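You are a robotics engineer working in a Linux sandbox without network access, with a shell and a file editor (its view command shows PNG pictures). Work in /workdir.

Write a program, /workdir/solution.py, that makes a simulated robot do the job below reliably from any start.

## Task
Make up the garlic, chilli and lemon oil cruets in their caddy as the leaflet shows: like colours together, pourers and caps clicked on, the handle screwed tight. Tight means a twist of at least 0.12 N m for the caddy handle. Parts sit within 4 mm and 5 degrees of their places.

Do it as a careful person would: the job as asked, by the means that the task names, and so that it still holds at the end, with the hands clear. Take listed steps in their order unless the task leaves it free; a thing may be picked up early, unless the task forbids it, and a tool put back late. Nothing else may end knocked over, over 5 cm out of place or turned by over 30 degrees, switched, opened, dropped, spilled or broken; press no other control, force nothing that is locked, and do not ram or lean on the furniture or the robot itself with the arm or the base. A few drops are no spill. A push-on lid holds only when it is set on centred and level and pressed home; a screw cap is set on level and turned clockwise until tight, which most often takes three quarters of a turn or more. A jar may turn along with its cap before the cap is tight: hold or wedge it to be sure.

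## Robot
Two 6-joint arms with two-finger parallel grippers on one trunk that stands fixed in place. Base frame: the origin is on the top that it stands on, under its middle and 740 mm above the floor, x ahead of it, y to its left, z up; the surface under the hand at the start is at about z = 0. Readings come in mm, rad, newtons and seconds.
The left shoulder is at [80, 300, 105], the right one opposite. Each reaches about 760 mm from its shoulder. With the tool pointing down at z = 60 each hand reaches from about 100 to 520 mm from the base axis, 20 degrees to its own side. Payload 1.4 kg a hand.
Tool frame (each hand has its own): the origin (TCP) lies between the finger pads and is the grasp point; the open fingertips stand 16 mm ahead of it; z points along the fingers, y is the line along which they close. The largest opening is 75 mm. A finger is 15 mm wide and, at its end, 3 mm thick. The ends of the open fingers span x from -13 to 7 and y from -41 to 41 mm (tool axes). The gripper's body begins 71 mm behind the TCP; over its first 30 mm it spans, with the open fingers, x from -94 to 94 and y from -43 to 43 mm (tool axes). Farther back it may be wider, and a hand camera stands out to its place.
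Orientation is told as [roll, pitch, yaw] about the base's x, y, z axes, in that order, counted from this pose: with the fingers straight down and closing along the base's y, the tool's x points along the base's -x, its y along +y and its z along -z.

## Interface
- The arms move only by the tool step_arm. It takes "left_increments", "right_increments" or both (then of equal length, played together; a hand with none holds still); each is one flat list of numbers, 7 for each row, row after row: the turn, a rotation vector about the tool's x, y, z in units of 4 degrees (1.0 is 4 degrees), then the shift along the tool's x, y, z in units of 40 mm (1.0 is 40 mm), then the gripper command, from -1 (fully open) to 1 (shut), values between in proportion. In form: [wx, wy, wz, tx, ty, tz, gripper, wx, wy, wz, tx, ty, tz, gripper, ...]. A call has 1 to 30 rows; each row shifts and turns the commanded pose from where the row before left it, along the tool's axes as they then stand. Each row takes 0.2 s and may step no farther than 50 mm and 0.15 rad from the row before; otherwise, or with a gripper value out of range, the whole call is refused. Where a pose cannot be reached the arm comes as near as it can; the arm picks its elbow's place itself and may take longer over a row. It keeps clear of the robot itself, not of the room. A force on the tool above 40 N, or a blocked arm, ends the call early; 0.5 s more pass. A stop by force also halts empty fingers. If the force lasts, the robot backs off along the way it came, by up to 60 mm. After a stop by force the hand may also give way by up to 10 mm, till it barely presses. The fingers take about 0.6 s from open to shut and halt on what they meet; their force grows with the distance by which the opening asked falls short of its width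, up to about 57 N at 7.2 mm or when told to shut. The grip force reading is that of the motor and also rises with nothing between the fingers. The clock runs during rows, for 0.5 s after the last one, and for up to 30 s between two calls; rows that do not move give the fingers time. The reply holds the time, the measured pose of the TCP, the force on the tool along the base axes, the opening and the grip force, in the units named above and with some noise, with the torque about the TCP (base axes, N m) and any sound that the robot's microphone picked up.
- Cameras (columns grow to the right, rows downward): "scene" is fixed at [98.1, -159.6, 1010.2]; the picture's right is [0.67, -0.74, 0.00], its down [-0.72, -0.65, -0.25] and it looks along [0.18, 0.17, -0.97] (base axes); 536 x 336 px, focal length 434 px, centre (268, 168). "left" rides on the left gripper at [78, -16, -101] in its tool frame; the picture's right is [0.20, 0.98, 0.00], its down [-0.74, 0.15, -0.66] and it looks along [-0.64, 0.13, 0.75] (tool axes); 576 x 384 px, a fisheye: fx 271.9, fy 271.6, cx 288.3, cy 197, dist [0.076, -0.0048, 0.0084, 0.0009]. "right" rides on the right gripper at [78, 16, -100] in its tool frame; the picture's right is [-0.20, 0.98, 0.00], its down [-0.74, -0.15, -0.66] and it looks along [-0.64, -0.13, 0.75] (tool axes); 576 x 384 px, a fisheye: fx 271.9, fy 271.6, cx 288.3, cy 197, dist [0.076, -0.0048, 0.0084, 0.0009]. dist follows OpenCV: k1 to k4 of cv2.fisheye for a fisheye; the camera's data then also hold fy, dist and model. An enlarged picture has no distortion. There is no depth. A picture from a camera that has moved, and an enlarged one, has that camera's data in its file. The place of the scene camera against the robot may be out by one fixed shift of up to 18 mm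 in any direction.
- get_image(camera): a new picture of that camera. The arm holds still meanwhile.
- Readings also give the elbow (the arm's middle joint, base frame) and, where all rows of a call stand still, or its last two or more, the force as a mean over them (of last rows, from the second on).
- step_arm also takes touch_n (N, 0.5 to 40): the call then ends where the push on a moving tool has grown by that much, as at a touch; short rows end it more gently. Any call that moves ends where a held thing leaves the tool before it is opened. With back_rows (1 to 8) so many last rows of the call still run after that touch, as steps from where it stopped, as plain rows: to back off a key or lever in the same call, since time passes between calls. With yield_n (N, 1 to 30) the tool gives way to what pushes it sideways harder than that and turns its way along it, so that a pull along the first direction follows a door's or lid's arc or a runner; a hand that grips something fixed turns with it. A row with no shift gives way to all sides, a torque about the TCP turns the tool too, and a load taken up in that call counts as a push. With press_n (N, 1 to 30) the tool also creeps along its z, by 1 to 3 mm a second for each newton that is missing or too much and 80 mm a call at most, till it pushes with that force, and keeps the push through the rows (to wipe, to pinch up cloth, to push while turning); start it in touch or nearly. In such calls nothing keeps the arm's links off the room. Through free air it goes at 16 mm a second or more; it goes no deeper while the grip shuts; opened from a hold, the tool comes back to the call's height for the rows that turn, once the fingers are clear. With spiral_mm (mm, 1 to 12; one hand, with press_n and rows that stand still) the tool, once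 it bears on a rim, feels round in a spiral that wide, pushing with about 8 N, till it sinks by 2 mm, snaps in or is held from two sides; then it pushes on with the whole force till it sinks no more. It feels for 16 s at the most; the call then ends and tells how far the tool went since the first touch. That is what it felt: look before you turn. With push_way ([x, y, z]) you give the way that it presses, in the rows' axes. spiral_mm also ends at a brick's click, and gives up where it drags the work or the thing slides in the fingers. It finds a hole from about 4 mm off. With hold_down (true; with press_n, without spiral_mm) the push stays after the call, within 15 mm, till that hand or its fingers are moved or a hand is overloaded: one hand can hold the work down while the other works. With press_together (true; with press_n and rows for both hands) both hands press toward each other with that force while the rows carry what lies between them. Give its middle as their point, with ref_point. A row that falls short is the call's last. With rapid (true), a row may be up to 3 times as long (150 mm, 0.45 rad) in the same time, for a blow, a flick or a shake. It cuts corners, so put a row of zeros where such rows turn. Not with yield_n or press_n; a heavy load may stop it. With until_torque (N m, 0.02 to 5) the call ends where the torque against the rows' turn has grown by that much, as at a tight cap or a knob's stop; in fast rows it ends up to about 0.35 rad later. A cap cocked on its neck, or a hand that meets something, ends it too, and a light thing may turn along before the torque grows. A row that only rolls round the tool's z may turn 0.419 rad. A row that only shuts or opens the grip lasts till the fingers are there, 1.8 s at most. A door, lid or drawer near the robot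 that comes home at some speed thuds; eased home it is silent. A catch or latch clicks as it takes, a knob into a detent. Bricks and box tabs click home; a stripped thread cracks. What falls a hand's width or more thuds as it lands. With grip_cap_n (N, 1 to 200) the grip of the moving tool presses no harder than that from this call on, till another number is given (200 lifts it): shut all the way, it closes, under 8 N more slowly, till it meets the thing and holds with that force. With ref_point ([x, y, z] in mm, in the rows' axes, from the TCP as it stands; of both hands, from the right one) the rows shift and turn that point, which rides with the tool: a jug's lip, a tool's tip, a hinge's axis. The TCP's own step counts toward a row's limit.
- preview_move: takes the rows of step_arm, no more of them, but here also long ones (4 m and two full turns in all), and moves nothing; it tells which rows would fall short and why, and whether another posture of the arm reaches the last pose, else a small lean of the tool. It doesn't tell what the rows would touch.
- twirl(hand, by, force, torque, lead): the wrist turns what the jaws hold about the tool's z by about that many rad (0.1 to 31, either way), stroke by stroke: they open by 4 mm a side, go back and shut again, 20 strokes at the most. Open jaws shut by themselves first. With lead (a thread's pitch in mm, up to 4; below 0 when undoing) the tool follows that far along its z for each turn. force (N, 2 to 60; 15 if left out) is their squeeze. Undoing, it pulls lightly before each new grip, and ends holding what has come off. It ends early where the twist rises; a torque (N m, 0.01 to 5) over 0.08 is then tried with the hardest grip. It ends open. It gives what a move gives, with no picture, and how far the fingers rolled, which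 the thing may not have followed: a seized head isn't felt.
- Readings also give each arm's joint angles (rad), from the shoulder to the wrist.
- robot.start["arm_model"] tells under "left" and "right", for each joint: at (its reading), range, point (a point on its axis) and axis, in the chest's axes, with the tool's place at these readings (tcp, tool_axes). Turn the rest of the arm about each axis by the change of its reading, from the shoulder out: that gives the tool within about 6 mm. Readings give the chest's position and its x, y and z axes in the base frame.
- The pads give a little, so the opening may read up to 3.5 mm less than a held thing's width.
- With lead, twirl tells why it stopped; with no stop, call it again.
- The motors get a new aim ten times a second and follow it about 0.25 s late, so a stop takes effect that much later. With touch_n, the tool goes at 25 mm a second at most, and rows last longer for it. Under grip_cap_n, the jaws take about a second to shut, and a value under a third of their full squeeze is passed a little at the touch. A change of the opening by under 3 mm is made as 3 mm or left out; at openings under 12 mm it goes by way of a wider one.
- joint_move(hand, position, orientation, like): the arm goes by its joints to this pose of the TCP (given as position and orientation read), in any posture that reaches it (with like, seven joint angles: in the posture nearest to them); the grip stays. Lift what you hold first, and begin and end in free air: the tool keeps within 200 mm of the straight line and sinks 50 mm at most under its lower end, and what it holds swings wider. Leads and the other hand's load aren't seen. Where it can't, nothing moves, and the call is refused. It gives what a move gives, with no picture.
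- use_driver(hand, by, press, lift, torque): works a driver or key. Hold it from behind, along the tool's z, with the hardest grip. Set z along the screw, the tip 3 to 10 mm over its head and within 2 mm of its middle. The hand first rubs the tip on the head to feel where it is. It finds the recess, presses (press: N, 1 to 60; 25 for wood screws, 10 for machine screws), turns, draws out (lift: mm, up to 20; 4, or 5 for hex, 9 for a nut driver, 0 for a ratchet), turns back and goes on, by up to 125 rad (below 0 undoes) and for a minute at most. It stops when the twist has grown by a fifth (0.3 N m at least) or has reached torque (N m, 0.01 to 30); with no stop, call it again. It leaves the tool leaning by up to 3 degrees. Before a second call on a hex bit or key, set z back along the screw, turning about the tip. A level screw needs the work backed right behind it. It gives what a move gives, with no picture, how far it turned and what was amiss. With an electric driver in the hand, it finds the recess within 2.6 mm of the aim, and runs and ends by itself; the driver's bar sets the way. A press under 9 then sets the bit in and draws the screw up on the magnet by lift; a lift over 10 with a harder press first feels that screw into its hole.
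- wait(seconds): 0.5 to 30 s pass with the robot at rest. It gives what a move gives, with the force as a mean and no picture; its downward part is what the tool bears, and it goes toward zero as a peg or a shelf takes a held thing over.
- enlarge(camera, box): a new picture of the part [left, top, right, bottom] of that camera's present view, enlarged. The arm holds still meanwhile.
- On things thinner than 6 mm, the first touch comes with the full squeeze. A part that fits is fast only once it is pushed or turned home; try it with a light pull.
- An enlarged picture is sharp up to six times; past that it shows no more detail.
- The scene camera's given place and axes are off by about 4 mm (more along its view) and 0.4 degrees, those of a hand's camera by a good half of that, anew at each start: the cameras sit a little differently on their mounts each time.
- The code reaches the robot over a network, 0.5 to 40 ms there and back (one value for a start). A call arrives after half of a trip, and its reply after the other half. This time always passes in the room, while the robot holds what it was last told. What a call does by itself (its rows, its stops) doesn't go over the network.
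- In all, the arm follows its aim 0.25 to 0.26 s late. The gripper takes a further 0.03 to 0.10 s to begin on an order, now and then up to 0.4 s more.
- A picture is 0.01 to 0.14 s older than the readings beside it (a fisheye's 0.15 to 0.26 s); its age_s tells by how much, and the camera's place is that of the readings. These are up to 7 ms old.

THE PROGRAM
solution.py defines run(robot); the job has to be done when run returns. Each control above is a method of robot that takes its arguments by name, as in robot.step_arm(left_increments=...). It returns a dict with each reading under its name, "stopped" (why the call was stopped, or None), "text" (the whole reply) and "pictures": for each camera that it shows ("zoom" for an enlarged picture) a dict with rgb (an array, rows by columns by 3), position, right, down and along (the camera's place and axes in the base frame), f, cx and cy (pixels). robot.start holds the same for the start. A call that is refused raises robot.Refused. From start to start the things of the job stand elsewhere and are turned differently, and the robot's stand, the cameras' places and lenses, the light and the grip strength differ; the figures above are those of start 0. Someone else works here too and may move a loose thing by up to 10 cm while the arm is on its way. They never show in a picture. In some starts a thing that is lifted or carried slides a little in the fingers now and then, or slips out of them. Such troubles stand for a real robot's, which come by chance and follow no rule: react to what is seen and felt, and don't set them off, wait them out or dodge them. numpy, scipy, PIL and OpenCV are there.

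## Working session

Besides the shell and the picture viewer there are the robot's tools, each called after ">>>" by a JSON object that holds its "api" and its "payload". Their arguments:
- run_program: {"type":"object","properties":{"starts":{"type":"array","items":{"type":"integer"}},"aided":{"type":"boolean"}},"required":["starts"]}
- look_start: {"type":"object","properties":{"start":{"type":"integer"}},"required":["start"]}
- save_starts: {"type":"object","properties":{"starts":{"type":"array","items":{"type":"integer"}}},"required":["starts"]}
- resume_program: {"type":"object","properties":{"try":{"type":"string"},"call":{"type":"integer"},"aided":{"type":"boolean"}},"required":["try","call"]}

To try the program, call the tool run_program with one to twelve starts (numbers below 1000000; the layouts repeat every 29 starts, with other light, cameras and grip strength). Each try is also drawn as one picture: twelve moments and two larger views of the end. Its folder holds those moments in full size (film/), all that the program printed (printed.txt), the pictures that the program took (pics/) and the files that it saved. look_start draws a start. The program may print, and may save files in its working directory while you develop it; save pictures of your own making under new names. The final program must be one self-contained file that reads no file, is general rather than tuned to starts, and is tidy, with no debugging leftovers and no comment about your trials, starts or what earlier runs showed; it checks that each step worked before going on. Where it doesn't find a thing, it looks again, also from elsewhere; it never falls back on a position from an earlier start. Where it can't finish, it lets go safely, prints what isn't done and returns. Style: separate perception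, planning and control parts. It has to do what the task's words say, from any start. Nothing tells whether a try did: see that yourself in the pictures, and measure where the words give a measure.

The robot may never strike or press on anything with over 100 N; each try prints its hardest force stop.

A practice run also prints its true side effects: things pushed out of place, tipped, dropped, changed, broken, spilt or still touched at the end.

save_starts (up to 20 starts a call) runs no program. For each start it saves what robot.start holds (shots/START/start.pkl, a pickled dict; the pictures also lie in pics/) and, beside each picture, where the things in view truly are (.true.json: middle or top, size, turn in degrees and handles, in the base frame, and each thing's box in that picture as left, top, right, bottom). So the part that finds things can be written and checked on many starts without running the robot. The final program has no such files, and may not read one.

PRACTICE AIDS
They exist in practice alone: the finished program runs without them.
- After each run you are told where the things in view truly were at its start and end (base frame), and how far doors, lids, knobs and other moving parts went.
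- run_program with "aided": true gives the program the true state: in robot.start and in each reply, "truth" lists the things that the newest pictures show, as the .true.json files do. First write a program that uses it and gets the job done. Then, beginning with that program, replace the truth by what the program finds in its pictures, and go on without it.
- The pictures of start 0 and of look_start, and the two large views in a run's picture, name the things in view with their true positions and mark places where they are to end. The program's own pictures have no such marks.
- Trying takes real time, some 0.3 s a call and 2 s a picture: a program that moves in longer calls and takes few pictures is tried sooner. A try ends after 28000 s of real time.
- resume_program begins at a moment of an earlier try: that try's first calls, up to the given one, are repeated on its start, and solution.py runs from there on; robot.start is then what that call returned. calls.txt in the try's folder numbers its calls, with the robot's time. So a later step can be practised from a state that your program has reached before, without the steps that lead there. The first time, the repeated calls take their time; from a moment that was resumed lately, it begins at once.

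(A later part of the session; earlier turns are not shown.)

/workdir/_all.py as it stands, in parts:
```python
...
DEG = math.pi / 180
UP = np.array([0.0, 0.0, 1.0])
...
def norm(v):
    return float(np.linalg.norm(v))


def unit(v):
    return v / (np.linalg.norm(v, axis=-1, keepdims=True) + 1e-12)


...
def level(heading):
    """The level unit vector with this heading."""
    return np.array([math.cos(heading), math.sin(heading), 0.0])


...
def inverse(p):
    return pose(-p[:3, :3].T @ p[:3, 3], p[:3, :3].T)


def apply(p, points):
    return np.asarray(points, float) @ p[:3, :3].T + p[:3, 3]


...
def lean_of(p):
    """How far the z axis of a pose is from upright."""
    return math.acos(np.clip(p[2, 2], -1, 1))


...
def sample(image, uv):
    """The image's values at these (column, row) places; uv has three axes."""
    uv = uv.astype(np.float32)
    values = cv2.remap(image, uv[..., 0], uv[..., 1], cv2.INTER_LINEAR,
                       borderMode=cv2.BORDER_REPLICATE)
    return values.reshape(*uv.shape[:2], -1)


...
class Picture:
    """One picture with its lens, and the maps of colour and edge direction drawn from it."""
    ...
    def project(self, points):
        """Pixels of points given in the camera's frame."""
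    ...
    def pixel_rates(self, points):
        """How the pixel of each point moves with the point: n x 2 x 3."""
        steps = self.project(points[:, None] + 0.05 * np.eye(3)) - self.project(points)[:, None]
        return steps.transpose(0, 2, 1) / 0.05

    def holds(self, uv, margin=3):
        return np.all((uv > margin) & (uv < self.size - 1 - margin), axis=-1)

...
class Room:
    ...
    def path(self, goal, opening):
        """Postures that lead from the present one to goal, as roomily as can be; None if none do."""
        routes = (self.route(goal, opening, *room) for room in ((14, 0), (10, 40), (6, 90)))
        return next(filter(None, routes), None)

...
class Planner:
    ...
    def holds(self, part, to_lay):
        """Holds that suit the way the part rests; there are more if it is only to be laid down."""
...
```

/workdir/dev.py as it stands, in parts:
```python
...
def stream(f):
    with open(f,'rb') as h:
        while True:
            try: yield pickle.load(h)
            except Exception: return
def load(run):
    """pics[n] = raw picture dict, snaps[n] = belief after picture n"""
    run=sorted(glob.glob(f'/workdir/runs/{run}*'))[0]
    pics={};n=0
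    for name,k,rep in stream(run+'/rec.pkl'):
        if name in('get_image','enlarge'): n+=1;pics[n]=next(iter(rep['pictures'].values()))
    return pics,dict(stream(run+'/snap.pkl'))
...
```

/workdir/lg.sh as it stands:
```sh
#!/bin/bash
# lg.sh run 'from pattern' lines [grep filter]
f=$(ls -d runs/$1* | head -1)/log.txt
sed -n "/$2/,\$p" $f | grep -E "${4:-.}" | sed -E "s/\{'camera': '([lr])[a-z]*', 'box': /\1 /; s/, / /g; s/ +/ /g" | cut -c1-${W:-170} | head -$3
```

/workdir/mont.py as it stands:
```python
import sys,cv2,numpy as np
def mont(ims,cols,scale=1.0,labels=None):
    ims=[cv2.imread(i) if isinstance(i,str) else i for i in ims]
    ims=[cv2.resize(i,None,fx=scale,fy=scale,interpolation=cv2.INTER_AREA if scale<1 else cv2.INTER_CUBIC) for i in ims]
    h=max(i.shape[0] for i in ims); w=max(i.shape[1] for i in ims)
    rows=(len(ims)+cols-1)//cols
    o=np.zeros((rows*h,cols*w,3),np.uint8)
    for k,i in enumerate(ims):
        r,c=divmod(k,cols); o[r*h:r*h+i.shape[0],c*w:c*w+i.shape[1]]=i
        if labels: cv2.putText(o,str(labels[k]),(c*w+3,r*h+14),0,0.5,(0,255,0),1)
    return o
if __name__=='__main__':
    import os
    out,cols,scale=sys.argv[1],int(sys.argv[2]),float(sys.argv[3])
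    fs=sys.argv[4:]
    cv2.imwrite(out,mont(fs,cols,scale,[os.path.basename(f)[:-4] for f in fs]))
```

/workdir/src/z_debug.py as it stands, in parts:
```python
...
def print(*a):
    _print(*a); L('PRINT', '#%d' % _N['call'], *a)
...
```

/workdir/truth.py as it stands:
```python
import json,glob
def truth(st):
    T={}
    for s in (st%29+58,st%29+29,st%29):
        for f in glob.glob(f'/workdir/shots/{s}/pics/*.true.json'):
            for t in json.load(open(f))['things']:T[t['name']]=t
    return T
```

```bash
cd /workdir && cat src/z_debug.py && cat src/c_belief.py
```

```text
# ---------------- debug (not in the final program)
import json, os, pickle, sys, time, traceback
cv2.setNumThreads(1)
np.set_printoptions(precision=2, suppress=True, linewidth=200)
CFG = json.load(open('/workdir/cfg.json'))
_LOG = open('log.txt', 'w'); _N = {'call': 0, 'pic': 0, 'view': None, 'rgb': None, 't': 0, 'truth': {}}
TN={'white cruet':'garlic oil cruet','red cruet':'chilli oil cruet','yellow cruet':'lemon oil cruet','white infuser':'garlic infuser','red infuser':'chilli infuser','yellow infuser':'lemon infuser','caddy':'cruet caddy','handle':'caddy handle','tray':'pourer tray',**{c+' pourer':c+' pourer' for c in('white','red','yellow')},**{c+' cap':c+' spout cap' for c in('white','red','yellow')}}
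def L(*a):
    _LOG.write(' '.join(str(x) for x in a) + '\n'); _LOG.flush()
_print = print
def print(*a):
    _print(*a); L('PRINT', '#%d' % _N['call'], *a)
os.makedirs('ov', exist_ok=True); _REC = open('rec.pkl', 'wb'); _SNAP = open('snap.pkl', 'wb')
class Proxy:
    def __init__(s, r):
        _N['truth'].update({t['name']: t for t in r.start.get('truth') or [] if isinstance(t, dict)}); s._r = r; s.start = r.start; s.Refused = r.Refused; pickle.dump(('start', None, r.start), _REC)
    def __getattr__(s, name):
        def call(**k):
            if name in ('get_image', 'enlarge'): _flush_view()
            rep = getattr(s._r, name)(**k); _N['call'] += 1
            pickle.dump((name, k, rep), _REC); _REC.flush()
            for t in rep.get('truth') or []:
                if isinstance(t, dict): _N['truth'][t['name']] = t
            if name in ('get_image', 'enlarge'):
                _N['pic'] += 1; _N['rgb'] = next(iter(rep['pictures'].values()))['rgb']
                L(f"#{_N['call']} PIC {_N['pic']}", k)
            elif 't' in rep:
                side = _N['side'] = k.get('hand') or ('left' if 'left_increments' in k else 'right' if 'right_increments' in k else _N.get('side', 'left'))
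                o = {a: b for a, b in k.items() if 'increments' not in a and a != 'push_way'}
                extra = [l for l in rep['text'].split('\n') if 'reach' in l or not l.startswith(('t:', 'left', 'right', 'chest', 'truth'))]
                L(f"#{_N['call']} {name[:4]} {side[0]} n={len(k.get(side + '_increments', [])) // 7} t={rep['t']} p={rep[side + '_position']} F={rep.get(side + '_mean force', rep[side + '_ft_force'])} M={rep[side + '_torque']} w={rep[side + '_width']}", o or '', rep['stopped'] or '', ' | '.join(extra)[:300])
            else: L(f"#{_N['call']} {name}", rep['text'][:500])
            return rep
        return call
def _flush_view():
    v = _N['view']
    if v is None or 'marks' not in v.__dict__: return
    pickle.dump((_N['pic'], v.snap()), _SNAP); _SNAP.flush()
    k = 1.5; rgb = _N['rgb']
    im = cv2.resize(np.clip(rgb[..., ::-1] * min(2.5, 120 / np.mean(rgb[..., 1])), 0, 255).astype(np.uint8), None, fx=k, fy=k, interpolation=cv2.INTER_CUBIC)
    for uv, col in v.marks:
        for u in (uv + .5) * k: cv2.circle(im, tuple(int(x) for x in np.round(u * 4 - 2)), 3, col, -1, shift=2)
    cv2.imwrite(f"ov/{_N['pic']:03d}.jpg", im[::-1, ::-1], [1, 88]); _N['view'] = None
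def _wrap(cls, name, before=None, after=None):
    f = getattr(cls, name)
    def g(*a, **k):
        if before: before(*a, **k)
        r = f(*a, **k)
        if after: after(r, *a, **k)
        return r
    setattr(cls, name, g)
_FITS = []
def _look(r, arm, *a, **k):
    _N['view'] = r; r.marks = []; r.state = None
    def keep():
        r.state = dict(side=arm.side, camera=r.tool.camera.pose, tool=r.tool.pose, reading=r.tool.reading, opening=r.tool.opening, wood=arm.wood, parts={p.name: p.pose for p in r.belief.found_parts()})
    keep(); r.keep = keep; r.snap = lambda: r.state
def _mark(v, part, col):
    sp = inverse(v.tool.camera.pose) @ part.pose; o, _ = v.outline(part, sp)
    if 'marks' in v.__dict__: v.keep(); v.marks.append((v.picture.project(apply(sp, o.points)), col))
def _fits():
    s = ' '.join('-' if f is None else 'm%.2f t%.1f s%.0f v%.2f b%.1f;' % (f.fit.matched, f.fit.tinted, f.fit.surprise, f.share, f.breadth) for f in _FITS[-3:]); any_ = any(f is not None for f in _FITS); _FITS.clear(); return s, any_
def _before_follow(v, part):
    _FITS.clear(); _N['was'] = inverse(v.tool.pose) @ part.pose
def _follow(r, v, part):
    s, any_ = _fits()
    if any_:
        _mark(v, part, (0, 255, 0) if r == SEEN else (255, 0, 255)); now = inverse(v.tool.pose) @ part.pose
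        d = v.tool.pose[:3, :3] @ (apply(now, UP * height_of(part.kind) / 2) - apply(_N['was'], UP * height_of(part.kind) / 2))
        t = _N['truth'].get(TN.get(part.name))
        L('    ', part.name, r, s, 'd', d, 'at', part.middle.round(1), 'lean %.1f' % (lean_of(part.pose) / DEG), 'true %s %s' % (np.round(t['centre'], 1), t['tilt']) if t else '')
def _find(r, v, part, *a):
    s, any_ = _fits()
    if r: _mark(v, part, (255, 255, 0))
    if any_: L('    FIND', part.name, r, s, (part.middle.round(1), 'lean %.0f' % (lean_of(part.pose) / DEG)) if r else '')
_wrap(Arm, 'look', after=_look)
_wrap(View, 'fit', after=lambda r, *a, **k: _FITS.append(r))
_wrap(View, 'follow', _before_follow, _follow)
_wrap(View, 'find', lambda *a: _FITS.clear(), _find)
def _true_rel(part, sup):
    a, b = (_N['truth'].get(TN.get(p.name)) for p in (part, sup))
    return np.array(a['centre']) - b['centre'] if a and b else ''
def _rel(job, part):
    sup, loc = job.belief.seat_of(part); rel, H = job.belief.relation(part, sup)
    L('    REL', part.name, 'off', job.belief.seat_pose(part)[:3, :3] @ (rel[:3, 3] - loc[:3, 3]), 'lean %.1f' % (lean_of(rel) / DEG), 'sig', np.sqrt(np.diag(job.belief.spread(H)))[:3], 'true', _true_rel(part, sup))
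_wrap(Job, 'look_at_fit', after=lambda r, job, part, e: _rel(job, part))
_wrap(Belief, 'doubt_of_reach', after=lambda r, b, t, j, p: _N.get('dr') != round(r, 2) and (_N.update(dr=round(r, 2)), L('    REACH', t.side, p.name, '%.1f' % r)))
_wrap(Job, 'confirm', after=lambda r, job, arm, part: _rel(job, part))
_wrap(View, 'reconsider', after=lambda r, v, part: L('    WAY', r, _fits()[0], 'head %.0f' % (heading_of(part.pose[:3, 2]) / DEG)))
_wrap(Planner, 'next_pick', after=lambda r, pl, part: L('PLAN', part.name, r and (r.side, 'cost %.1f tilt %.0f open %.0f' % (r.cost, np.arctan2(-r.grasp[2, 0], -r.grasp[2, 2]) / DEG, r.opening), 'gap', r.gap, 'w', r.width, r.rests and (len(r.rests), 'lean %.0f' % (lean_of(r.rests[0].pose) / DEG)))))
_wrap(Planner, 'stroke', after=lambda r, *a: L('STROKE', np.degrees(r))); Planner.stroke = staticmethod(Planner.stroke)
for _n in ('pick', 'close_on', 'carry', 'insert', 'set_down', 'release', 'make_up', 'mount_handle', 'tighten'):
    _wrap(Job, _n, lambda job, *a, _n=_n, **k: L('==', _n, [getattr(x, 'name', '') for x in a], 'cpu %.0f' % time.process_time()))
class _P(pickle.Pickler):
    def persistent_id(s, o):
        if isinstance(o, Proxy): return 'robot'
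        if isinstance(o, type) and globals().get(o.__name__) is o: return o.__name__
class _U(pickle.Unpickler):
    def persistent_load(s, n): return _N['robot'] if n == 'robot' else globals()[n]
def _save(job, *a, **k):
    for t in job.belief.tools.values(): t.lens.image = None
    with open(f"state_{_N['call']}.pkl", 'wb') as f: _P(f).dump(job)
_wrap(Job, 'advance', _save)
if CFG.get('resume'):
    def _init(job, robot):
        _N['robot'] = robot; _N['call'] = CFG['call']
        old = _U(open(f"/workdir/runs/{CFG['resume']}/state_{CFG['call']}.pkl", 'rb')).load()
        job.misfits = 0; job.__dict__.update(old.__dict__)
    Job.__init__ = _init; Job.survey = lambda job: None
if os.path.exists('/workdir/exp.py'): exec(open('/workdir/exp.py').read())
_run = run
def run(robot):
    try:
        _run(Proxy(robot))
    except Exception:
        print(traceback.format_exc()[-900:])
    _flush_view()
    print('calls', _N['call'], 'pics', _N['pic'], 'cpu %.0f' % time.process_time())


# ======================================================================
# Perception: what is believed about the arms and the parts
# ======================================================================

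class Frame:
    """An uncertain pose in the frame of its parent, or of the base if it has none."""

    size = 6

    def __init__(self, parent=None, local=None):
        self.parent, self.local = parent, np.eye(4) if local is None else local
        self.span = None

    @property
    def pose(self):
        return self.local if self.parent is None else self.parent.pose @ self.local

    @property
    def root(self):
        return self if self.parent is None else self.parent.root

    def own_rates(self):
        return adjoint(self.pose)

    def correct(self, errors):
        self.local = self.local @ motion(errors)


class Tool(Frame):
    """Where a tool truly is.

    Each joint is off its reading by an offset, a share of its angle, a sag under
    the arm's weight, and a drift that changes as the arm moves. The postures in
    which the arm has been found to get no farther are barred.
    """

    size = 24
    SIGMAS = DEG * np.array([2, 2, 2, 2, 2, 2,
                             0.7, 0.7, 0.7, 0.7, 0.7, 0.7,
                             0, 0.25, 0.9, 0.9, 0.9, 0.9,
                             0.15, 0.2, 0.25, 0.3, 0.3, 0.3])
    DRIFT_ANGLE = 1.0
    REST = np.array([0, 0.2, 1.5, 1.2, math.pi / 2, 0])

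    def __init__(self, start, side):
        super().__init__()
        self.side, self.kinematics = side, Kinematics(start, side)
        self.errors, self.barred = np.zeros(self.size), []
        self.opening = start[side + "_width"]
        self.set_reading(read_pose(start, side))
        self.lens = Picture(start["pictures"][side], None)
        self.camera = Frame(self, inverse(self.reading) @ self.lens.given_pose)

    def error_terms(self, q):
        return np.hstack([np.eye(6), np.diag(q - self.REST),
                          np.diag(self.kinematics.weight_torques(q)), np.eye(6)])

    def set_reading(self, reading):
        self.reading, self.read_joints = reading, self.kinematics.solve(reading)
        self.terms = self.error_terms(self.read_joints)
        self.correct(0)

    def correct(self, errors):
        self.errors = self.errors + errors
        self.joints = self.read_joints + self.terms @ self.errors
        self.local = self.kinematics.chain(self.joints)[0]

    def own_rates(self):
        return self.kinematics.joint_twists(self.joints) @ self.terms

    def joints_to_read(self, joints, rounds=3):
        """What the joints read when they truly stand at these angles."""
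        read = joints - (self.joints - self.read_joints)
        for _ in range(rounds):
            read = joints - self.error_terms(read) @ self.errors
        return read

    def pose_to_read(self, tool):
        """What the tool reads when it truly has this pose."""
        joints = self.kinematics.solve(tool)
        return None if joints is None else self.kinematics.chain(self.joints_to_read(joints))[0]


class Part(Frame):
    """A thing on the table.

    It is known from its first sight on, found while it is not lost, and disturbed
    once it has been lost. It is fast once it has clicked or caught its thread. While
    it is held, grip is its width between the fingers; rested counts how often it has
    been put down on the table.
    """

    def __init__(self, kind, colour=PLAIN):
        super().__init__()
        self.kind, self.colour = kind, colour
        self.name = f"{COLOURS.get(colour, '')} {kind}".strip()
        self.known = self.found = self.disturbed = self.fast = self.seated = False
        self.grip, self.rested = None, 0

    @property
    def middle(self):
        return apply(self.pose, UP * height_of(self.kind) / 2)

    @property
    def top(self):
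        """The height that it reaches to, or would on a tray if it is not found."""
        if not self.found:
            return TRAY_FLOOR + height_of(self.kind)
        return self.middle[2] + height_of(self.kind) / 2

    @property
    def located(self):
        """Whether it is found, and so is all that it sits on."""
        return self.found and getattr(self.parent, "located", True)

    @property
    def held(self):
        return isinstance(self.parent, Tool)

    @property
    def upright(self):
        return lean_of(self.pose) < 25 * DEG


class Belief:
    """A Kalman filter over the errors of both arms, their cameras and all parts."""

    MOUNT_SIGMAS = np.array([2, 2, 3, 0.25 * DEG, 0.25 * DEG, 0.25 * DEG])

    def __init__(self, start):
        self.tools = {side: Tool(start, side) for side in SIDES}
        self.parts = {(kind, colour): Part(kind, colour) for colour in COLOURS
                      for kind in ("cruet", "infuser", "pourer", "cap", "infuser stand")}
        self.parts.update({(kind, PLAIN): Part(kind)
                           for kind in ("caddy", "handle", "handle stand", "tray")})
        self.caddy, self.tray = self.part("caddy"), self.part("tray")
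        self.cruet_tray = None
        self.frames = [*self.tools.values(), *(tool.camera for tool in self.tools.values()),
                       *self.parts.values()]
        self.size = 0
        for frame in self.frames:
            frame.span = slice(self.size, self.size + frame.size)
            self.size += frame.size
        self.covariance = np.zeros((self.size, self.size))
        for tool in self.tools.values():
            self.covariance[tool.span, tool.span] = np.diag(tool.SIGMAS ** 2)
            self.covariance[tool.camera.span, tool.camera.span] = np.diag(self.MOUNT_SIGMAS ** 2)

    def part(self, kind, colour=PLAIN):
        return self.parts.get((kind, colour)) or self.parts.get((kind, PLAIN))

    def found_parts(self):
        return [part for part in self.parts.values() if part.located]

    def held_by(self, tool):
        return next((part for part in self.parts.values() if part.parent is tool), None)

    def seat_of(self, part):
        """What a part belongs on, and the pose it belongs in, in that thing's frame."""
        handling = HANDLING[part.kind]
        place = ring_place(part.colour) if part.kind == "cruet" else UP * handling.seat
        return self.part(handling.support, part.colour), pose(place)

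    def seat_pose(self, part):
        support, local = self.seat_of(part)
        return support.pose @ local

    def floor_heights(self, points):
        """The height of the top that a loose thing would rest on at each point."""
        heights = np.zeros(len(points))
        if self.tray.known:
            local = apply(inverse(self.tray.pose), points)
            heights[np.all(np.abs(local[:, :2]) < TRAY_HALF, axis=1)] = TRAY_FLOOR
            heights[np.hypot(*(points - self.cruet_tray)[:, :2].T) < 125] = TRAY_FLOOR
        return heights

    def rates(self, frame):
        """The twist (base frame) that each error of the belief gives a frame."""
        if frame is None:
            return np.zeros((6, self.size))
        rates = self.rates(frame.parent)
        rates[:, frame.span] += frame.own_rates()
        return rates

    def relation(self, frame, to):
        """A frame's pose in another, and the twist (own frame) that each error gives it there."""
        local = frame.pose if to is None else inverse(to.pose) @ frame.pose
        return local, adjoint(inverse(frame.pose)) @ (self.rates(frame) - self.rates(to))

    def spread(self, rates):
        return rates @ self.covariance @ rates.T

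    def doubt_of(self, rates, point, axes=3):
        """The widest sigma, along the first so many axes, of a point that moves at these rates."""
        return math.sqrt(np.linalg.eigvalsh(self.spread(adjoint(pose(-point))[:axes] @ rates)).max())

    def doubt_of_reach(self, tool, joints, part):
        """How far the lasting errors of an arm may put its tool off a part, in a posture."""
        rates = -self.rates(part)
        terms = tool.error_terms(joints)
        terms[:, -6:] = 0
        rates[:, tool.span] += tool.kinematics.joint_twists(joints) @ terms
        return self.doubt_of(rates, tool.kinematics.chain(joints)[0][:3, 3])

    def doubt_of_fit(self, part):
        """How far, sideways, a part's foot may be from where it is believed over its seat."""
        rates = self.rates(part) - self.rates(self.seat_of(part)[0])
        return self.doubt_of(rates, part.pose[:3, 3], 2)

    def learn(self, rates, information, pull):
        """Takes in a measurement of the twist that these rates give."""
        shared = self.covariance @ rates.T
        gain = shared @ np.linalg.inv(np.eye(len(pull)) + information @ rates @ shared)
        self.covariance -= gain @ information @ shared.T
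        self.covariance = (self.covariance + self.covariance.T) / 2
        errors = gain @ pull
        for frame in self.frames:
            frame.correct(errors[frame.span])

    def take_reading(self, side, reading):
        tool = self.tools[side]
        before = tool.read_joints
        tool.set_reading(reading)
        self.let_drift(tool, np.abs(tool.read_joints - before).sum())

    def let_drift(self, tool, angle):
        """The arm's drift changes as it does over so much motion of its joints."""
        keep = math.exp(-angle / tool.DRIFT_ANGLE)
        drift = slice(tool.span.stop - 6, tool.span.stop)
        self.covariance[drift] *= keep
        self.covariance[:, drift] *= keep
        self.covariance[drift, drift] += np.diag(tool.SIGMAS[-6:] ** 2) * (1 - keep ** 2)
        tool.correct(np.r_[np.zeros(18), (keep - 1) * tool.errors[-6:]])

    def doubt_arm(self, tool):
        """Allows that the arm's errors have been misjudged."""
        self.covariance[tool.span, tool.span] += np.diag((0.15 * tool.SIGMAS) ** 2)

    def put(self, part, parent, local):
        """Forgets where a part was, and takes it to be just here."""
        part.parent, part.local = parent, local
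        self.covariance[part.span] = 0
        self.covariance[:, part.span] = 0

    def loosen(self, frame, shift, turn, about=None):
        """Adds doubt (mm, degrees) along the axes of the pose about, or else its own."""
        carry = np.eye(6) if about is None else adjoint(inverse(frame.pose) @ about)
        sigmas = np.r_[np.ones(3) * shift, np.ones(3) * turn * DEG]
        self.covariance[frame.span, frame.span] += carry @ np.diag(sigmas ** 2) @ carry.T

    def attach(self, part, parent):
        """From now on the part moves with this parent."""
        local, rates = self.relation(part, parent)
        change = np.eye(self.size)
        change[part.span] = rates
        self.covariance = change @ self.covariance @ change.T
        part.parent, part.local = parent, local

    def require(self, part, to, wanted, shift, turn, axes=None):
        """Takes in that the part has the wanted pose in the frame to, give or take so much."""
        local, rates = self.relation(part, to)
        carry = np.eye(6) if axes is None else adjoint(inverse(axes) @ local)
        sigmas = np.r_[np.ones(3) * shift, np.ones(3) * turn * DEG]
        information = carry.T @ np.diag(sigmas ** -2.0) @ carry
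        self.learn(rates, information, information @ twist_of(inverse(local) @ wanted))

    def grasp(self, part, tool):
        """The fingers have closed on the part: it lies midway between them and goes with them."""
        pinch = tool.pose @ pose(UP * 8)
        self.loosen(part, (0.3, 3, 0.3), (2, 0.7, 2), pinch)
        self.attach(part, tool)
        axis = part.local[:3, 2]
        nearest = part.local[:3, 3] + axis * (axis @ (UP * 8 - part.local[:3, 3]))
        squared = rot_vector(rot_onto(axis, unit(axis * [1, 0, 1])))
        if abs(axis[1]) > 0.7:
            nearest = apply(part.local, UP * height_of(part.kind) / 2)
            squared = rot_vector(rot_onto(axis, unit(axis * [0, 1, 0])))
        wanted = shifted(turned(part.local, squared, nearest), nearest * [0, -1, 0])
        self.require(part, tool, wanted, (1e3, 0.25, 1e3), (0.7, 1e3, 0.7), pose(nearest))
        self.let_drift(tool, 0.3)

    def resting_pose(self, part):
        """The pose in which a part would rest on the top under it."""
        under = (part.pose[:3, 3] if part.upright else part.middle) * [1, 1, 0]
        under[2] = self.floor_heights(under[None])[0]
        if part.upright:
            return pose(under)
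        return lying_pose(part.kind, under, heading_of(part.pose[:3, 2]))

    def let_go(self, part):
        """The part has been left on the table, where it settles."""
        part.rested += 1
        self.put(part, None, self.resting_pose(part))
        self.loosen(part, (3, 3, 0.5), (0.2, 0.2, 0 if part.upright else 8), pose(part.middle))

    def rest_on_floor(self, part):
        """Takes in that a loose part rests on the top under it, if it nearly does."""
        local, resting = part.pose, self.resting_pose(part)
        if (abs(lowest_of(part.kind, local) - lowest_of(part.kind, resting)) < 4
                and abs(lean_of(local) - lean_of(resting)) < 10 * DEG
                and not 100 < norm((part.middle - self.cruet_tray)[:2]) < CRUET_TRAY_RADIUS):
            squared = rot_vector(rot_onto(local[:3, 2], resting[:3, 2]))
            wanted = set_on(part.kind, turned(local, squared, part.middle),
                            lowest_of(part.kind, resting))
            self.require(part, None, wanted, (1e3, 1e3, 0.5), (1, 1, 1e3), pose(part.middle))

    def place_trays(self):
        """Places the trays and the stands by the parts that stand on them."""
        for part in self.parts.values():
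            if part.kind.endswith("stand"):
                self.put(part, self.part(part.kind.split()[0], part.colour), pose())
                self.attach(part, None)
                part.known = part.found = True
        self.cruet_tray = np.mean([part.middle * [1, 1, 0] for part in self.parts.values()
                                   if part.kind in ("cruet", "handle")], axis=0)
        row = np.array([self.part("infuser", colour).middle for colour in COLOURS])
        pourers = np.mean([self.part("pourer", colour).middle for colour in COLOURS], axis=0)
        back = np.cross(np.linalg.svd(row - row.mean(axis=0))[2][0], UP)
        heading = heading_of(back * (back @ (row.mean(axis=0) - pourers)))
        middle = row.mean(axis=0) * [1, 1, 0] - STAND_ROW * level(heading)
        anchor = self.part("infuser", RED)
        self.put(self.tray, anchor, inverse(anchor.pose) @ pose(middle, rot(UP * heading)))
        self.attach(self.tray, None)
        self.loosen(self.tray, (1.5, 1.5, 0), (0, 0, 0.7))
        self.tray.known = self.tray.found = True
```

```bash
cd /workdir && W=150 ./lg.sh 030_start207 'make_up ..yellow cap' 70 'PIC|cap|PLAN|WAY|==' ; grep -n "FIND yellow cap" runs/030_start207/log.txt | cut -c1-200
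```

```text
== make_up ['yellow cap'] cpu 78
== pick ['yellow cap'] cpu 78
PLAN yellow cap ('left' 'cost 3.1 tilt -45 open 32' 'gap' 3.0 'w' 16 (4 'lean 0'))
 REACH left yellow cap 1.3
#432 PIC 104 {'camera': 'left'}
 yellow cap seen m0.92 t0.9 s2 v1.00 b3.3; d [-2.49 -1.24 0.78] at [ 233.2 -202. 11.8] lean 89.9 
#433 PIC 105 l [239 22 349 132]}
 yellow cap seen m0.97 t1.0 s0 v1.00 b0.2; d [ 0. 0.02 -0.02] at [ 233.2 -202. 11.8] lean 89.9 
 WAY False m0.97 t1.0 s0 v1.00 b0.0; m0.97 t1.0 s0 v1.00 b0.0; m0.96 t1.0 s0 v1.00 b0.0; head 94
#438 PIC 106 l [242 73 352 183]}
 yellow cap seen m0.69 t0.5 s1 v1.00 b2.0; m0.70 t0.5 s0 v1.00 b5.0; d [1.21 0. 0.77] at [ 233.2 -202. 11.8] lean 89.9 
 WAY False m0.21 t0.3 s0 v1.00 b0.0; m0.22 t0.2 s0 v1.00 b0.0; m0.70 t0.5 s5 v1.00 b0.0; head 94
#440 PIC 107 l [238 104 348 214]}
 yellow cap seen m0.54 t0.3 s1 v1.00 b1.3; m0.51 t0.3 s0 v1.00 b5.0; d [ 0.55 0.3 -0.07] at [ 233.2 -202. 11.8] lean 89.9 
 WAY False m0.23 t0.2 s0 v1.00 b0.0; m0.39 t0.4 s1 v1.00 b0.0; m0.32 t0.3 s2 v1.00 b0.0; head 94
== close_on ['' 'yellow cap'] cpu 87
== carry ['yellow cap'] cpu 87
#449 PIC 108 {'camera': 'left'}
 yellow cap seen m0.74 t0.8 s0 v0.65 b0.6; d [0.09 0. 0.13] at [294.4 -74.9 66.1] lean 5.6 
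== set_down ['' 'yellow cap' ''] cpu 88
#456 PIC 109 l [229 112 339 222]}
 yellow cap seen m0.87 t0.4 s1 v1.00 b3.6; d [ 0.27 -0.25 1.47] at [290.4 -74.5 15.1] lean 0.0 
== pick ['yellow cap'] cpu 89
PLAN yellow cap ('left' 'cost 0.2 tilt 20 open 32' 'gap' 3.0 'w' 16 None)
 REACH left yellow cap 1.4
#459 PIC 110 {'camera': 'left'}
 yellow cap seen m0.77 t0.6 s1 v1.00 b2.8; d [ 1.04 -1.14 1.48] at [290.5 -74.6 15.1] lean 0.0 
#460 PIC 111 l [245 50 355 160]}
 yellow cap seen m0.83 t0.6 s0 v1.00 b0.2; d [-0.03 0.06 0.16] at [291.1 -74.1 15.1] lean 0.0 
#463 PIC 112 l [238 78 348 188]}
 yellow cap seen m0.80 t0.7 s0 v1.00 b1.6; d [ 0.06 -0.17 0.35] at [291.1 -74.1 15.2] lean 0.0 
#468 PIC 113 l [233 112 343 222]}
 yellow cap seen m0.60 t0.4 s4 v1.00 b1.5; m0.60 t0.4 s0 v1.00 b5.1; d [-1.3 -1.05 0.3 ] at [291. -74.1 15.2] lean 0.0 
== close_on ['' 'yellow cap'] cpu 90
== carry ['yellow cap'] cpu 90
#473 PIC 114 {'camera': 'left'}
 red cap seen m0.94 t1.0 s0 v1.00 b0.2; d [0.08 0.05 0.08] at [322.7 129.9 171.3] lean 0.3 
 yellow cap seen m0.52 t0.5 s2 v0.43 b0.6; m0.61 t0.5 s1 v0.37 b3.9; d [ 0.68 -0.15 0.51] at [300.7 214.7 205. ] lean 0.9 
 white cap seen m0.95 t1.4 s1 v1.00 b0.2; d [-0.18 -0. 0.07] at [236.4 156.3 171.7] lean 0.3 
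== insert ['' 'yellow cap'] cpu 92
#476 PIC 115 l [199 28 388 217]}
 yellow cap hidden m0.43 t0.4 s0 v0.38 b0.2; m0.52 t0.4 s1 v0.36 b4.0; d [0. 0. 0.] at [301.6 217.6 194.4] lean 0.5 
 REL yellow cap off [-0.25 -0.1 23.26] lean 0.4 sig [0.47 0.63 0.64] true 
#479 PIC 116 l [199 31 385 217]}
 yellow cap hidden m0.48 t0.4 s0 v0.38 b0.3; m0.53 t0.4 s0 v0.36 b4.0; d [0. 0. 0.] at [302.5 218.4 190. ] lean 0.4 
 REL yellow cap off [ 0.52 0.78 18.95] lean 0.2 sig [0.47 0.64 0.63] true 
PRINT #485 Trying again: the yellow cap did not go in
== carry ['yellow cap'] cpu 94
== insert ['' 'yellow cap'] cpu 94
#488 PIC 117 l [198 27 388 217]}
 yellow cap hidden m0.46 t0.4 s0 v0.38 b1.1; m0.51 t0.4 s1 v0.38 b4.1; d [0. 0. 0.] at [302.6 218.2 194.3] lean 0.3 
 REL yellow cap off [ 0.66 0.61 23.23] lean 0.1 sig [0.8 1.26 1.24] true 
#490 PIC 118 l [199 30 387 218]}
 yellow cap hidden m0.46 t0.4 s0 v0.38 b1.1; m0.52 t0.4 s0 v0.38 b4.1; d [0. 0. 0.] at [302.4 217.8 191.8] lean 0.4 
 REL yellow cap off [ 0.45 0.16 20.79] lean 0.2 sig [0.79 1.25 1.22] true 
PRINT #497 Trying again: the yellow cap did not go in
== carry ['yellow cap'] cpu 97
== insert ['' 'yellow cap'] cpu 97
#501 PIC 119 l [199 28 388 217]}
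 yellow cap hidden m0.47 t0.4 s0 v0.38 b1.5; m0.52 t0.4 s1 v0.37 b4.1; d [0. 0. 0.] at [301.9 217.4 194.9] lean 0.7 
 REL yellow cap off [-0.11 -0.25 23.83] lean 0.4 sig [1.02 1.66 1.62] true 
#504 PIC 120 {'camera': 'right'}
 red cap seen m0.87 t0.9 s0 v1.00 b0.3; d [ 0.04 -0.06 -0.02] at [323.7 127.2 171.3] lean 0.3 
 white cap seen m0.86 t1.3 s0 v1.00 b0.2; d [ 0.01 -0.11 0. ] at [236.6 151.9 171.7] lean 0.3 
#505 PIC 121 r [301 78 431 208]}
 yellow cap seen m0.72 t1.0 s10 v0.38 b1.5; m0.85 t1.0 s2 v0.37 b4.0; d [ 5.48 -1.85 -0.34] at [307.3 215.7 194.6] lean 0.7 
 REL yellow cap off [ 5.2 2.22 23.38] lean 0.4 sig [1.34 0.59 0.36] true 
#507 PIC 122 {'camera': 'right'}
 red cap seen m0.95 t1.0 s1 v0.63 b0.2; d [0.05 0.13 0.07] at [324.4 127.2 171.4] lean 0.3 
 yellow cap missing m0.32 t0.7 s0 v0.46 b0.3; m0.58 t0.8 s0 v0.57 b3.8; d [0. 0. 0.] at [306.9 216.2 194.8] lean 0.7 
13:    FIND yellow cap True m0.82 t0.9 s1 v1.00 b0.0; m0.76 t0.9 s4 v1.00 b0.0; m0.88 t0.9 s0 v1.00 b0.0; (array([ 225.4, -220.6,   10. ]), 'lean 91')
```

```bash
cd /workdir && cat > t39.py <<'E'
from dev import *
# crops of a part in given pictures: run part pics...
run,name=sys.argv[1:3]; pics,snaps=load(run); ims=[]
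for n in map(int,sys.argv[3:]):
    s=snaps[n]; P=Picture(pics[n],s['wood']); sp=inverse(s['camera'])@s['parts'][name]
    c=P.project(apply(sp,UP*11)[None])[0]; sc=norm(P.pixel_rates(apply(sp,UP*11)[None]))/2**.5
    h=int(22*sc); rgb=pics[n]['rgb']
    M=np.array([[1,0,h-c[0]],[0,1,h-c[1]]])*(300/(2*h))
    im=cv2.warpAffine(np.clip(rgb[...,::-1]*min(2.5,120/rgb[...,1].mean()),0,255).astype(np.uint8),M,(300,300),flags=cv2.INTER_CUBIC)[::-1,::-1].copy()
    cv2.putText(im,f'{n} {sc:.1f}px/mm',(3,14),0,.5,(255,255,255)); ims.append(im)
while len(ims)%5: ims.append(ims[0]*0)
cv2.imwrite('m.png',np.vstack([np.hstack(ims[i:i+5]) for i in range(0,len(ims),5)]))
E
python3 t39.py 030_start207 "yellow cap" 104 105 106 107 108 109 110 111 112 113
```

```text
(no output)
```

View /workdir/m.png

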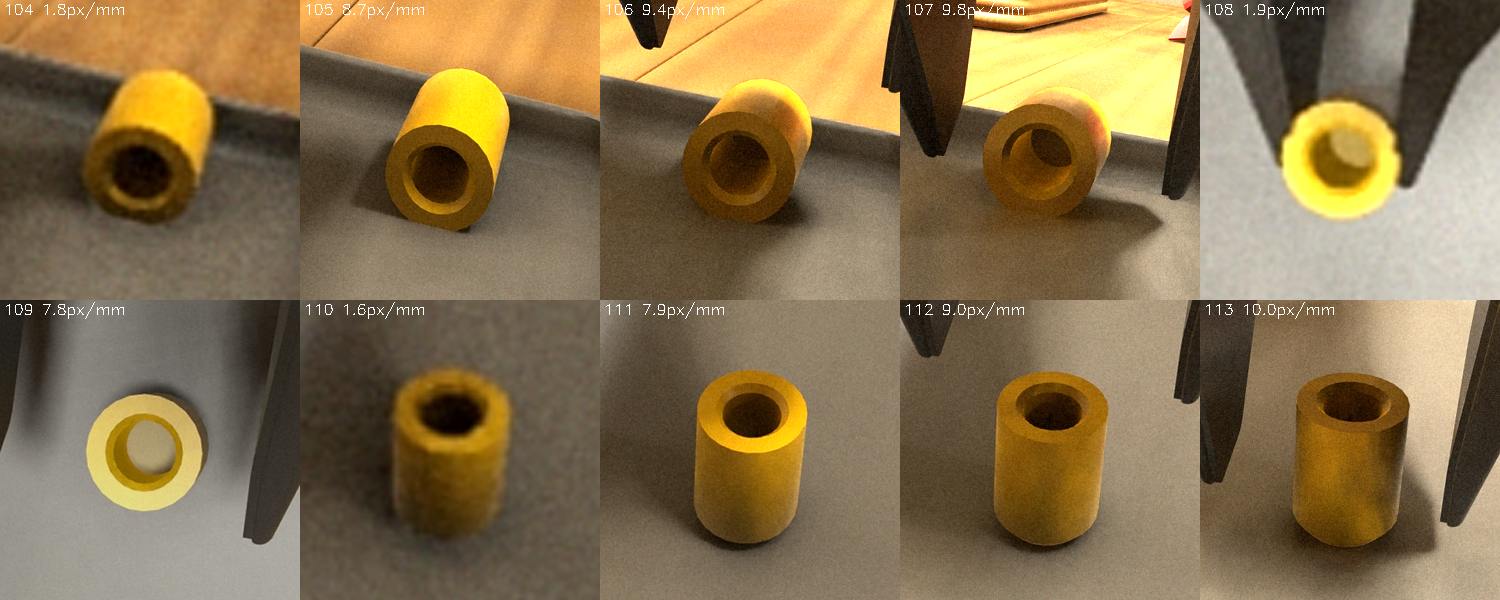

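```bash
cd /workdir && du -sh runs; ls runs | tr '\n' ' ' | cut -c1-1500; df -h /workdir | tail -1
```

```text
4.9G	runs
002_start1 004_start0 005_start4 006_start21 006_start4 007_start4 010_start1 011_start1 012_start1 013_start1 014_start1 015_start1 016_start1 017_start1 018_start1 019_start1 020_start1 021_start1 022_start1 023_start2 023_start22 023_start30 023_start5 024_start2 024_start22 024_start28 024_start30 024_start5 024_start9 025_start3 025_start6 026_start3 026_start6 027_start3 028_start118 028_start130 028_start139 028_start141 029_start139 030_start205 030_start207 030_start210 030_start212 030_start217 030_start226 
/dev/vda        252G  6.5G   75G   8% /
```

```bash
cd /workdir && cat > t40.py <<'E'
from dev import *
# dataset: enlarged pictures with a loose or held cap well in view
import os
data=[]
for d in sorted(glob.glob('runs/02[3-9]*')+glob.glob('runs/030*')):
    run=os.path.basename(d)
    try: snaps=dict(stream(d+'/snap.pkl'))
    except Exception as e: continue
    n=0
    for name,k,rep in stream(d+'/rec.pkl'):
        if name not in('get_image','enlarge'): continue
        n+=1
        if n not in snaps: continue
        s=snaps[n]; pic=next(iter(rep['pictures'].values()))
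        for nm in('white cap','red cap','yellow cap'):
            if nm not in s['parts']: continue
            w=s['parts'][nm]
            if w[2,3]>60: continue
            sp=inverse(s['camera'])@w; mid=apply(sp,UP*11)
            if mid[2]<20 or norm(mid)>230: continue
            P=Picture(pic,s['wood']); c=P.project(mid[None])
            if not P.holds(c,30)[0]: continue
            sc=norm(P.pixel_rates(mid[None]))/2**.5
            if name=='enlarge' and sc>4: data.append(dict(run=run,n=n,name=nm,pic=pic,snap=s))
print(len(data)); pickle.dump(data,open('/tmp/caps.pkl','wb'))
from collections import Counter
print(Counter((d['name'],round(lean_of(d['snap']['parts'][d['name']])/DEG/90)) for d in data))
E
time python3 t40.py
```

```text
320
Counter({('yellow cap', 1): 164, ('yellow cap', 0): 55, ('red cap', 0): 52, ('white cap', 0): 45, ('white cap', 1): 4})
real	0m12.089s
user	0m6.843s
sys	0m4.360s
```

```bash
cd /workdir && cat > t41.py <<'E'
from dev import *
data=pickle.load(open('/tmp/caps.pkl','rb')); rows=[]
for d in data:
    s=d['snap']; P=Picture(d['pic'],s['wood']); sp=inverse(s['camera'])@s['parts'][d['name']]; eye=inverse(sp)[:3,3]
    z=22 if eye[2]>11 else 0; cos=abs(unit(eye-UP*z)[2])
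    if cos<0.2: continue
    rr=np.array([0,1,2,2.8,3.5,4.2,4.8]); an=np.arange(24)*15*DEG
    pts=np.array([[r*level(a)+UP*z for a in an] for r in rr])
    uv=P.project(apply(sp,pts.reshape(-1,3))).reshape(len(rr),24,2)
    b=np.log(sample(cv2.GaussianBlur(P.image,(0,0),2),uv)[...,:2].mean(axis=2)+6)
    rough=np.median(np.ptp(b[3:],axis=0)); sd=b.std()
    c=P.project(apply(sp,UP*z)[None])[0]; sc=norm(P.pixel_rates(apply(sp,UP*11)[None]))/2**.5; h=int(12*sc); rgb=d['pic']['rgb']
    M=np.array([[1,0,h-c[0]],[0,1,h-c[1]]])*(96/(2*h))
    im=cv2.warpAffine(np.clip(rgb[...,::-1]*min(2.5,120/rgb[...,1].mean()),0,255).astype(np.uint8),M,(96,96),flags=cv2.INTER_AREA)[::-1,::-1].copy()
    cv2.putText(im,f"{'C' if z else 'O'} {rough:.2f} {sd:.2f}",(1,9),0,.33,(255,255,255) if z else (0,255,0)); cv2.putText(im,f"{d['run'][1:3]}.{d['run'][9:]}:{d['n']} {cos:.1f}",(1,93),0,.3,(255,255,0))
    rows.append((rough,im))
rows.sort(key=lambda r:r[0]); print(len(rows))
ims=[r[1] for r in rows]
ims=ims[:len(ims)-110:4]+ims[len(ims)-110:]
while len(ims)%16: ims.append(ims[0]*0)
cv2.imwrite('m.png',np.vstack([np.hstack(ims[i:i+16]) for i in range(0,len(ims),16)]))
E
python3 t41.py
```

```text
193
```

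View /workdir/m.png

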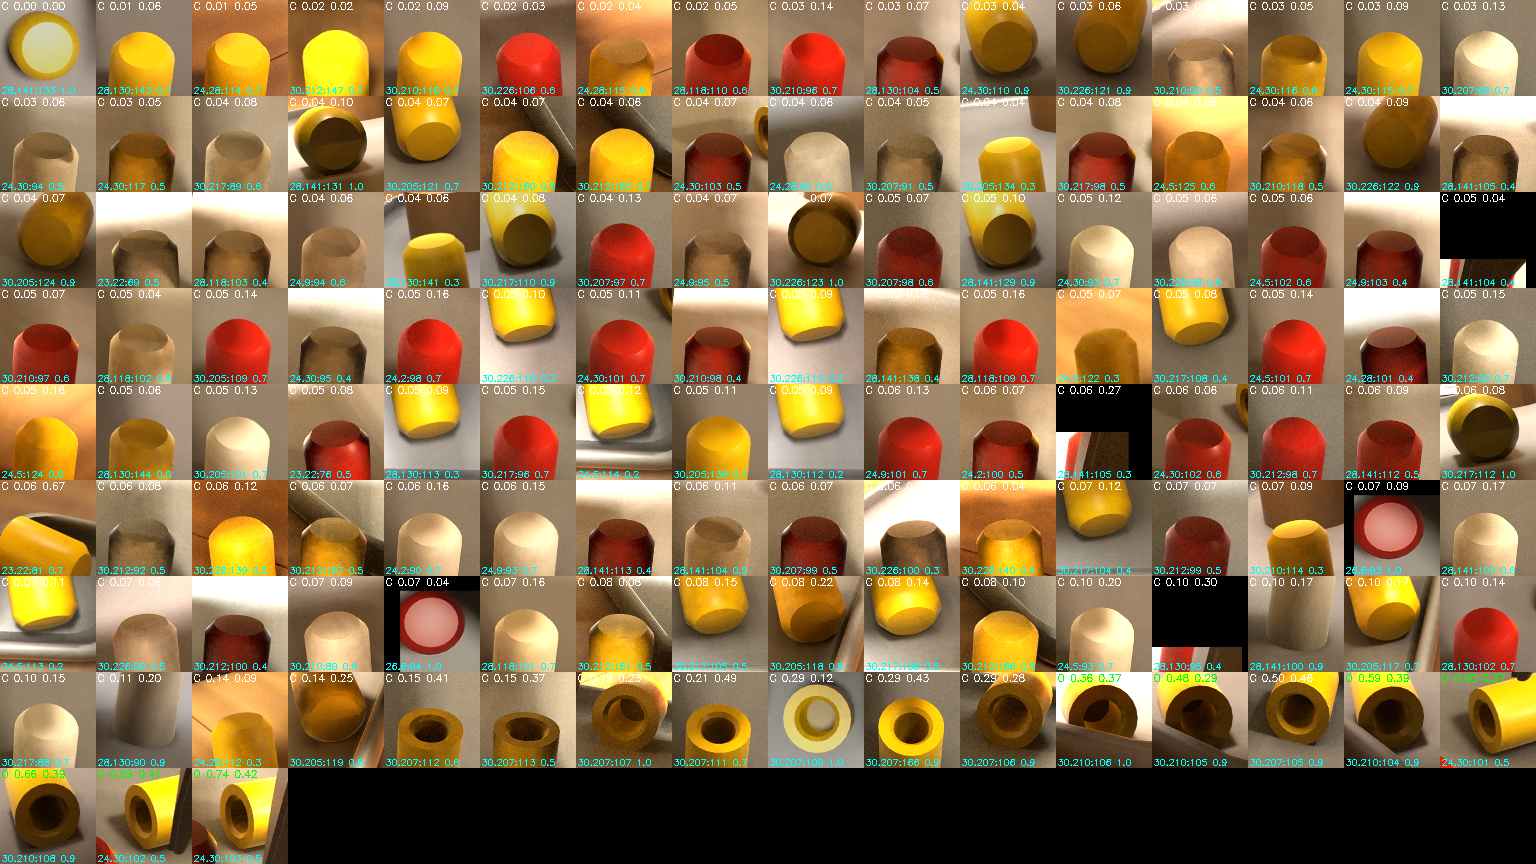

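```bash
cd /workdir && cat t16.py | head -50; cat t10.py | head -30
```

```text
# offline: replay the survey's finding on logged views.  t16.py run npics
exec(open('t11.py').read().split("\nif __"+"name__")[0])
run=sys.argv[1]; st=int(run.split('start')[1]); T=truth(st%29 if st>68 else st)
pics,snaps=load(run); S=next(stream(sorted(glob.glob(f'/workdir/runs/{run}*'))[0]+'/rec.pkl'))[2]
for n in range(1,int(sys.argv[2])+1):
    if n not in snaps: continue
    s=snaps[n]; B=Belief(S); tool=B.tools[s['side']]
    tool.set_reading(s['tool']); tool.camera.local=inverse(tool.pose)@s['camera']; tool.opening=s['opening']; B.covariance*=1e-2
    o=B.tools[other_side(s['side'])]; o.set_reading(o.kinematics.chain(parking_joints(o.kinematics))[0])
    v=View(B,tool,Picture(pics[n],s['wood'])); out=[]; t0=time.time()
    for k in ("caddy", "pourer", "infuser", "cruet", "cap", "handle"):
        for p in B.parts.values():
            if p.kind!=k: continue
            c=np.array(T[TN[p.name]]['centre']); u=v.picture.project(apply(inverse(s['camera']),[c]))
            if v.find(p,c*[1,1,0]+[60,0,0],330): e=norm((p.middle-c)[:2]); out.append('%s%s:%.0f%s'%(p.name[0],k[:3],e,'!!' if e>35 else ''))
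            elif v.picture.holds(u,20)[0] and v.in_sight(apply(inverse(s['camera']),[c]))[0]: out.append('%s%s:-'%(p.name[0],k[:3]))
    print(run,n,s['side'][0],'%.0fs'%(time.time()-t0),' '.join(out),flush=True)
# offline: find a lost part in logged views.  t10.py run part_name first_pic last_pic
exec(open('dev.py').read())
run,name,a,b_=sys.argv[1],sys.argv[2],int(sys.argv[3]),int(sys.argv[4])
pics,snaps=load(run); R=sorted(glob.glob(f'/workdir/runs/{run}*'))[0]
S=next(stream(R+'/rec.pkl'))[2]; ims=[]
around=np.array(eval(sys.argv[5]),float)
for n in range(a,b_+1):
    if n not in snaps: continue
    s=snaps[n]; B=Belief(S); tool=B.tools[s['side']]
    tool.set_reading(s['tool']); tool.camera.local=inverse(tool.pose)@s['camera']; tool.opening=s['opening']; B.covariance*=1e-3
    o=B.tools[other_side(s['side'])]; o.set_reading(o.kinematics.chain(parking_joints(o.kinematics))[0])
    for p in B.parts.values():
        if p.name in s['parts'] and p.name!=name: B.put(p,None,s['parts'][p.name]); p.found=p.known=True
    part=next(p for p in B.parts.values() if p.name==name); part.known=part.disturbed=True
    v=View(B,tool,Picture(pics[n],s['wood'])); t=time.time()
    ok=v.find(part,around,float(sys.argv[6]) if len(sys.argv)>6 else 330)
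    f=v.fit(part) if ok else None
    print(n,ok,'%.0fs'%(time.time()-t),*((part.middle.round(1),'lean %.0f head %.0f'%(lean_of(part.pose)/DEG,heading_of(part.pose[:3,2])/DEG),f and 'm%.2f t%.2f v%.2f'%(f.fit.matched,f.fit.tinted,f.share)) if ok else ()),flush=True)
    im=overlay(v,pics[n]['rgb'],[part] if ok else [B.caddy],gain=1.1); cv2.imwrite(f'/tmp/f{n:03d}.jpg',im)
```

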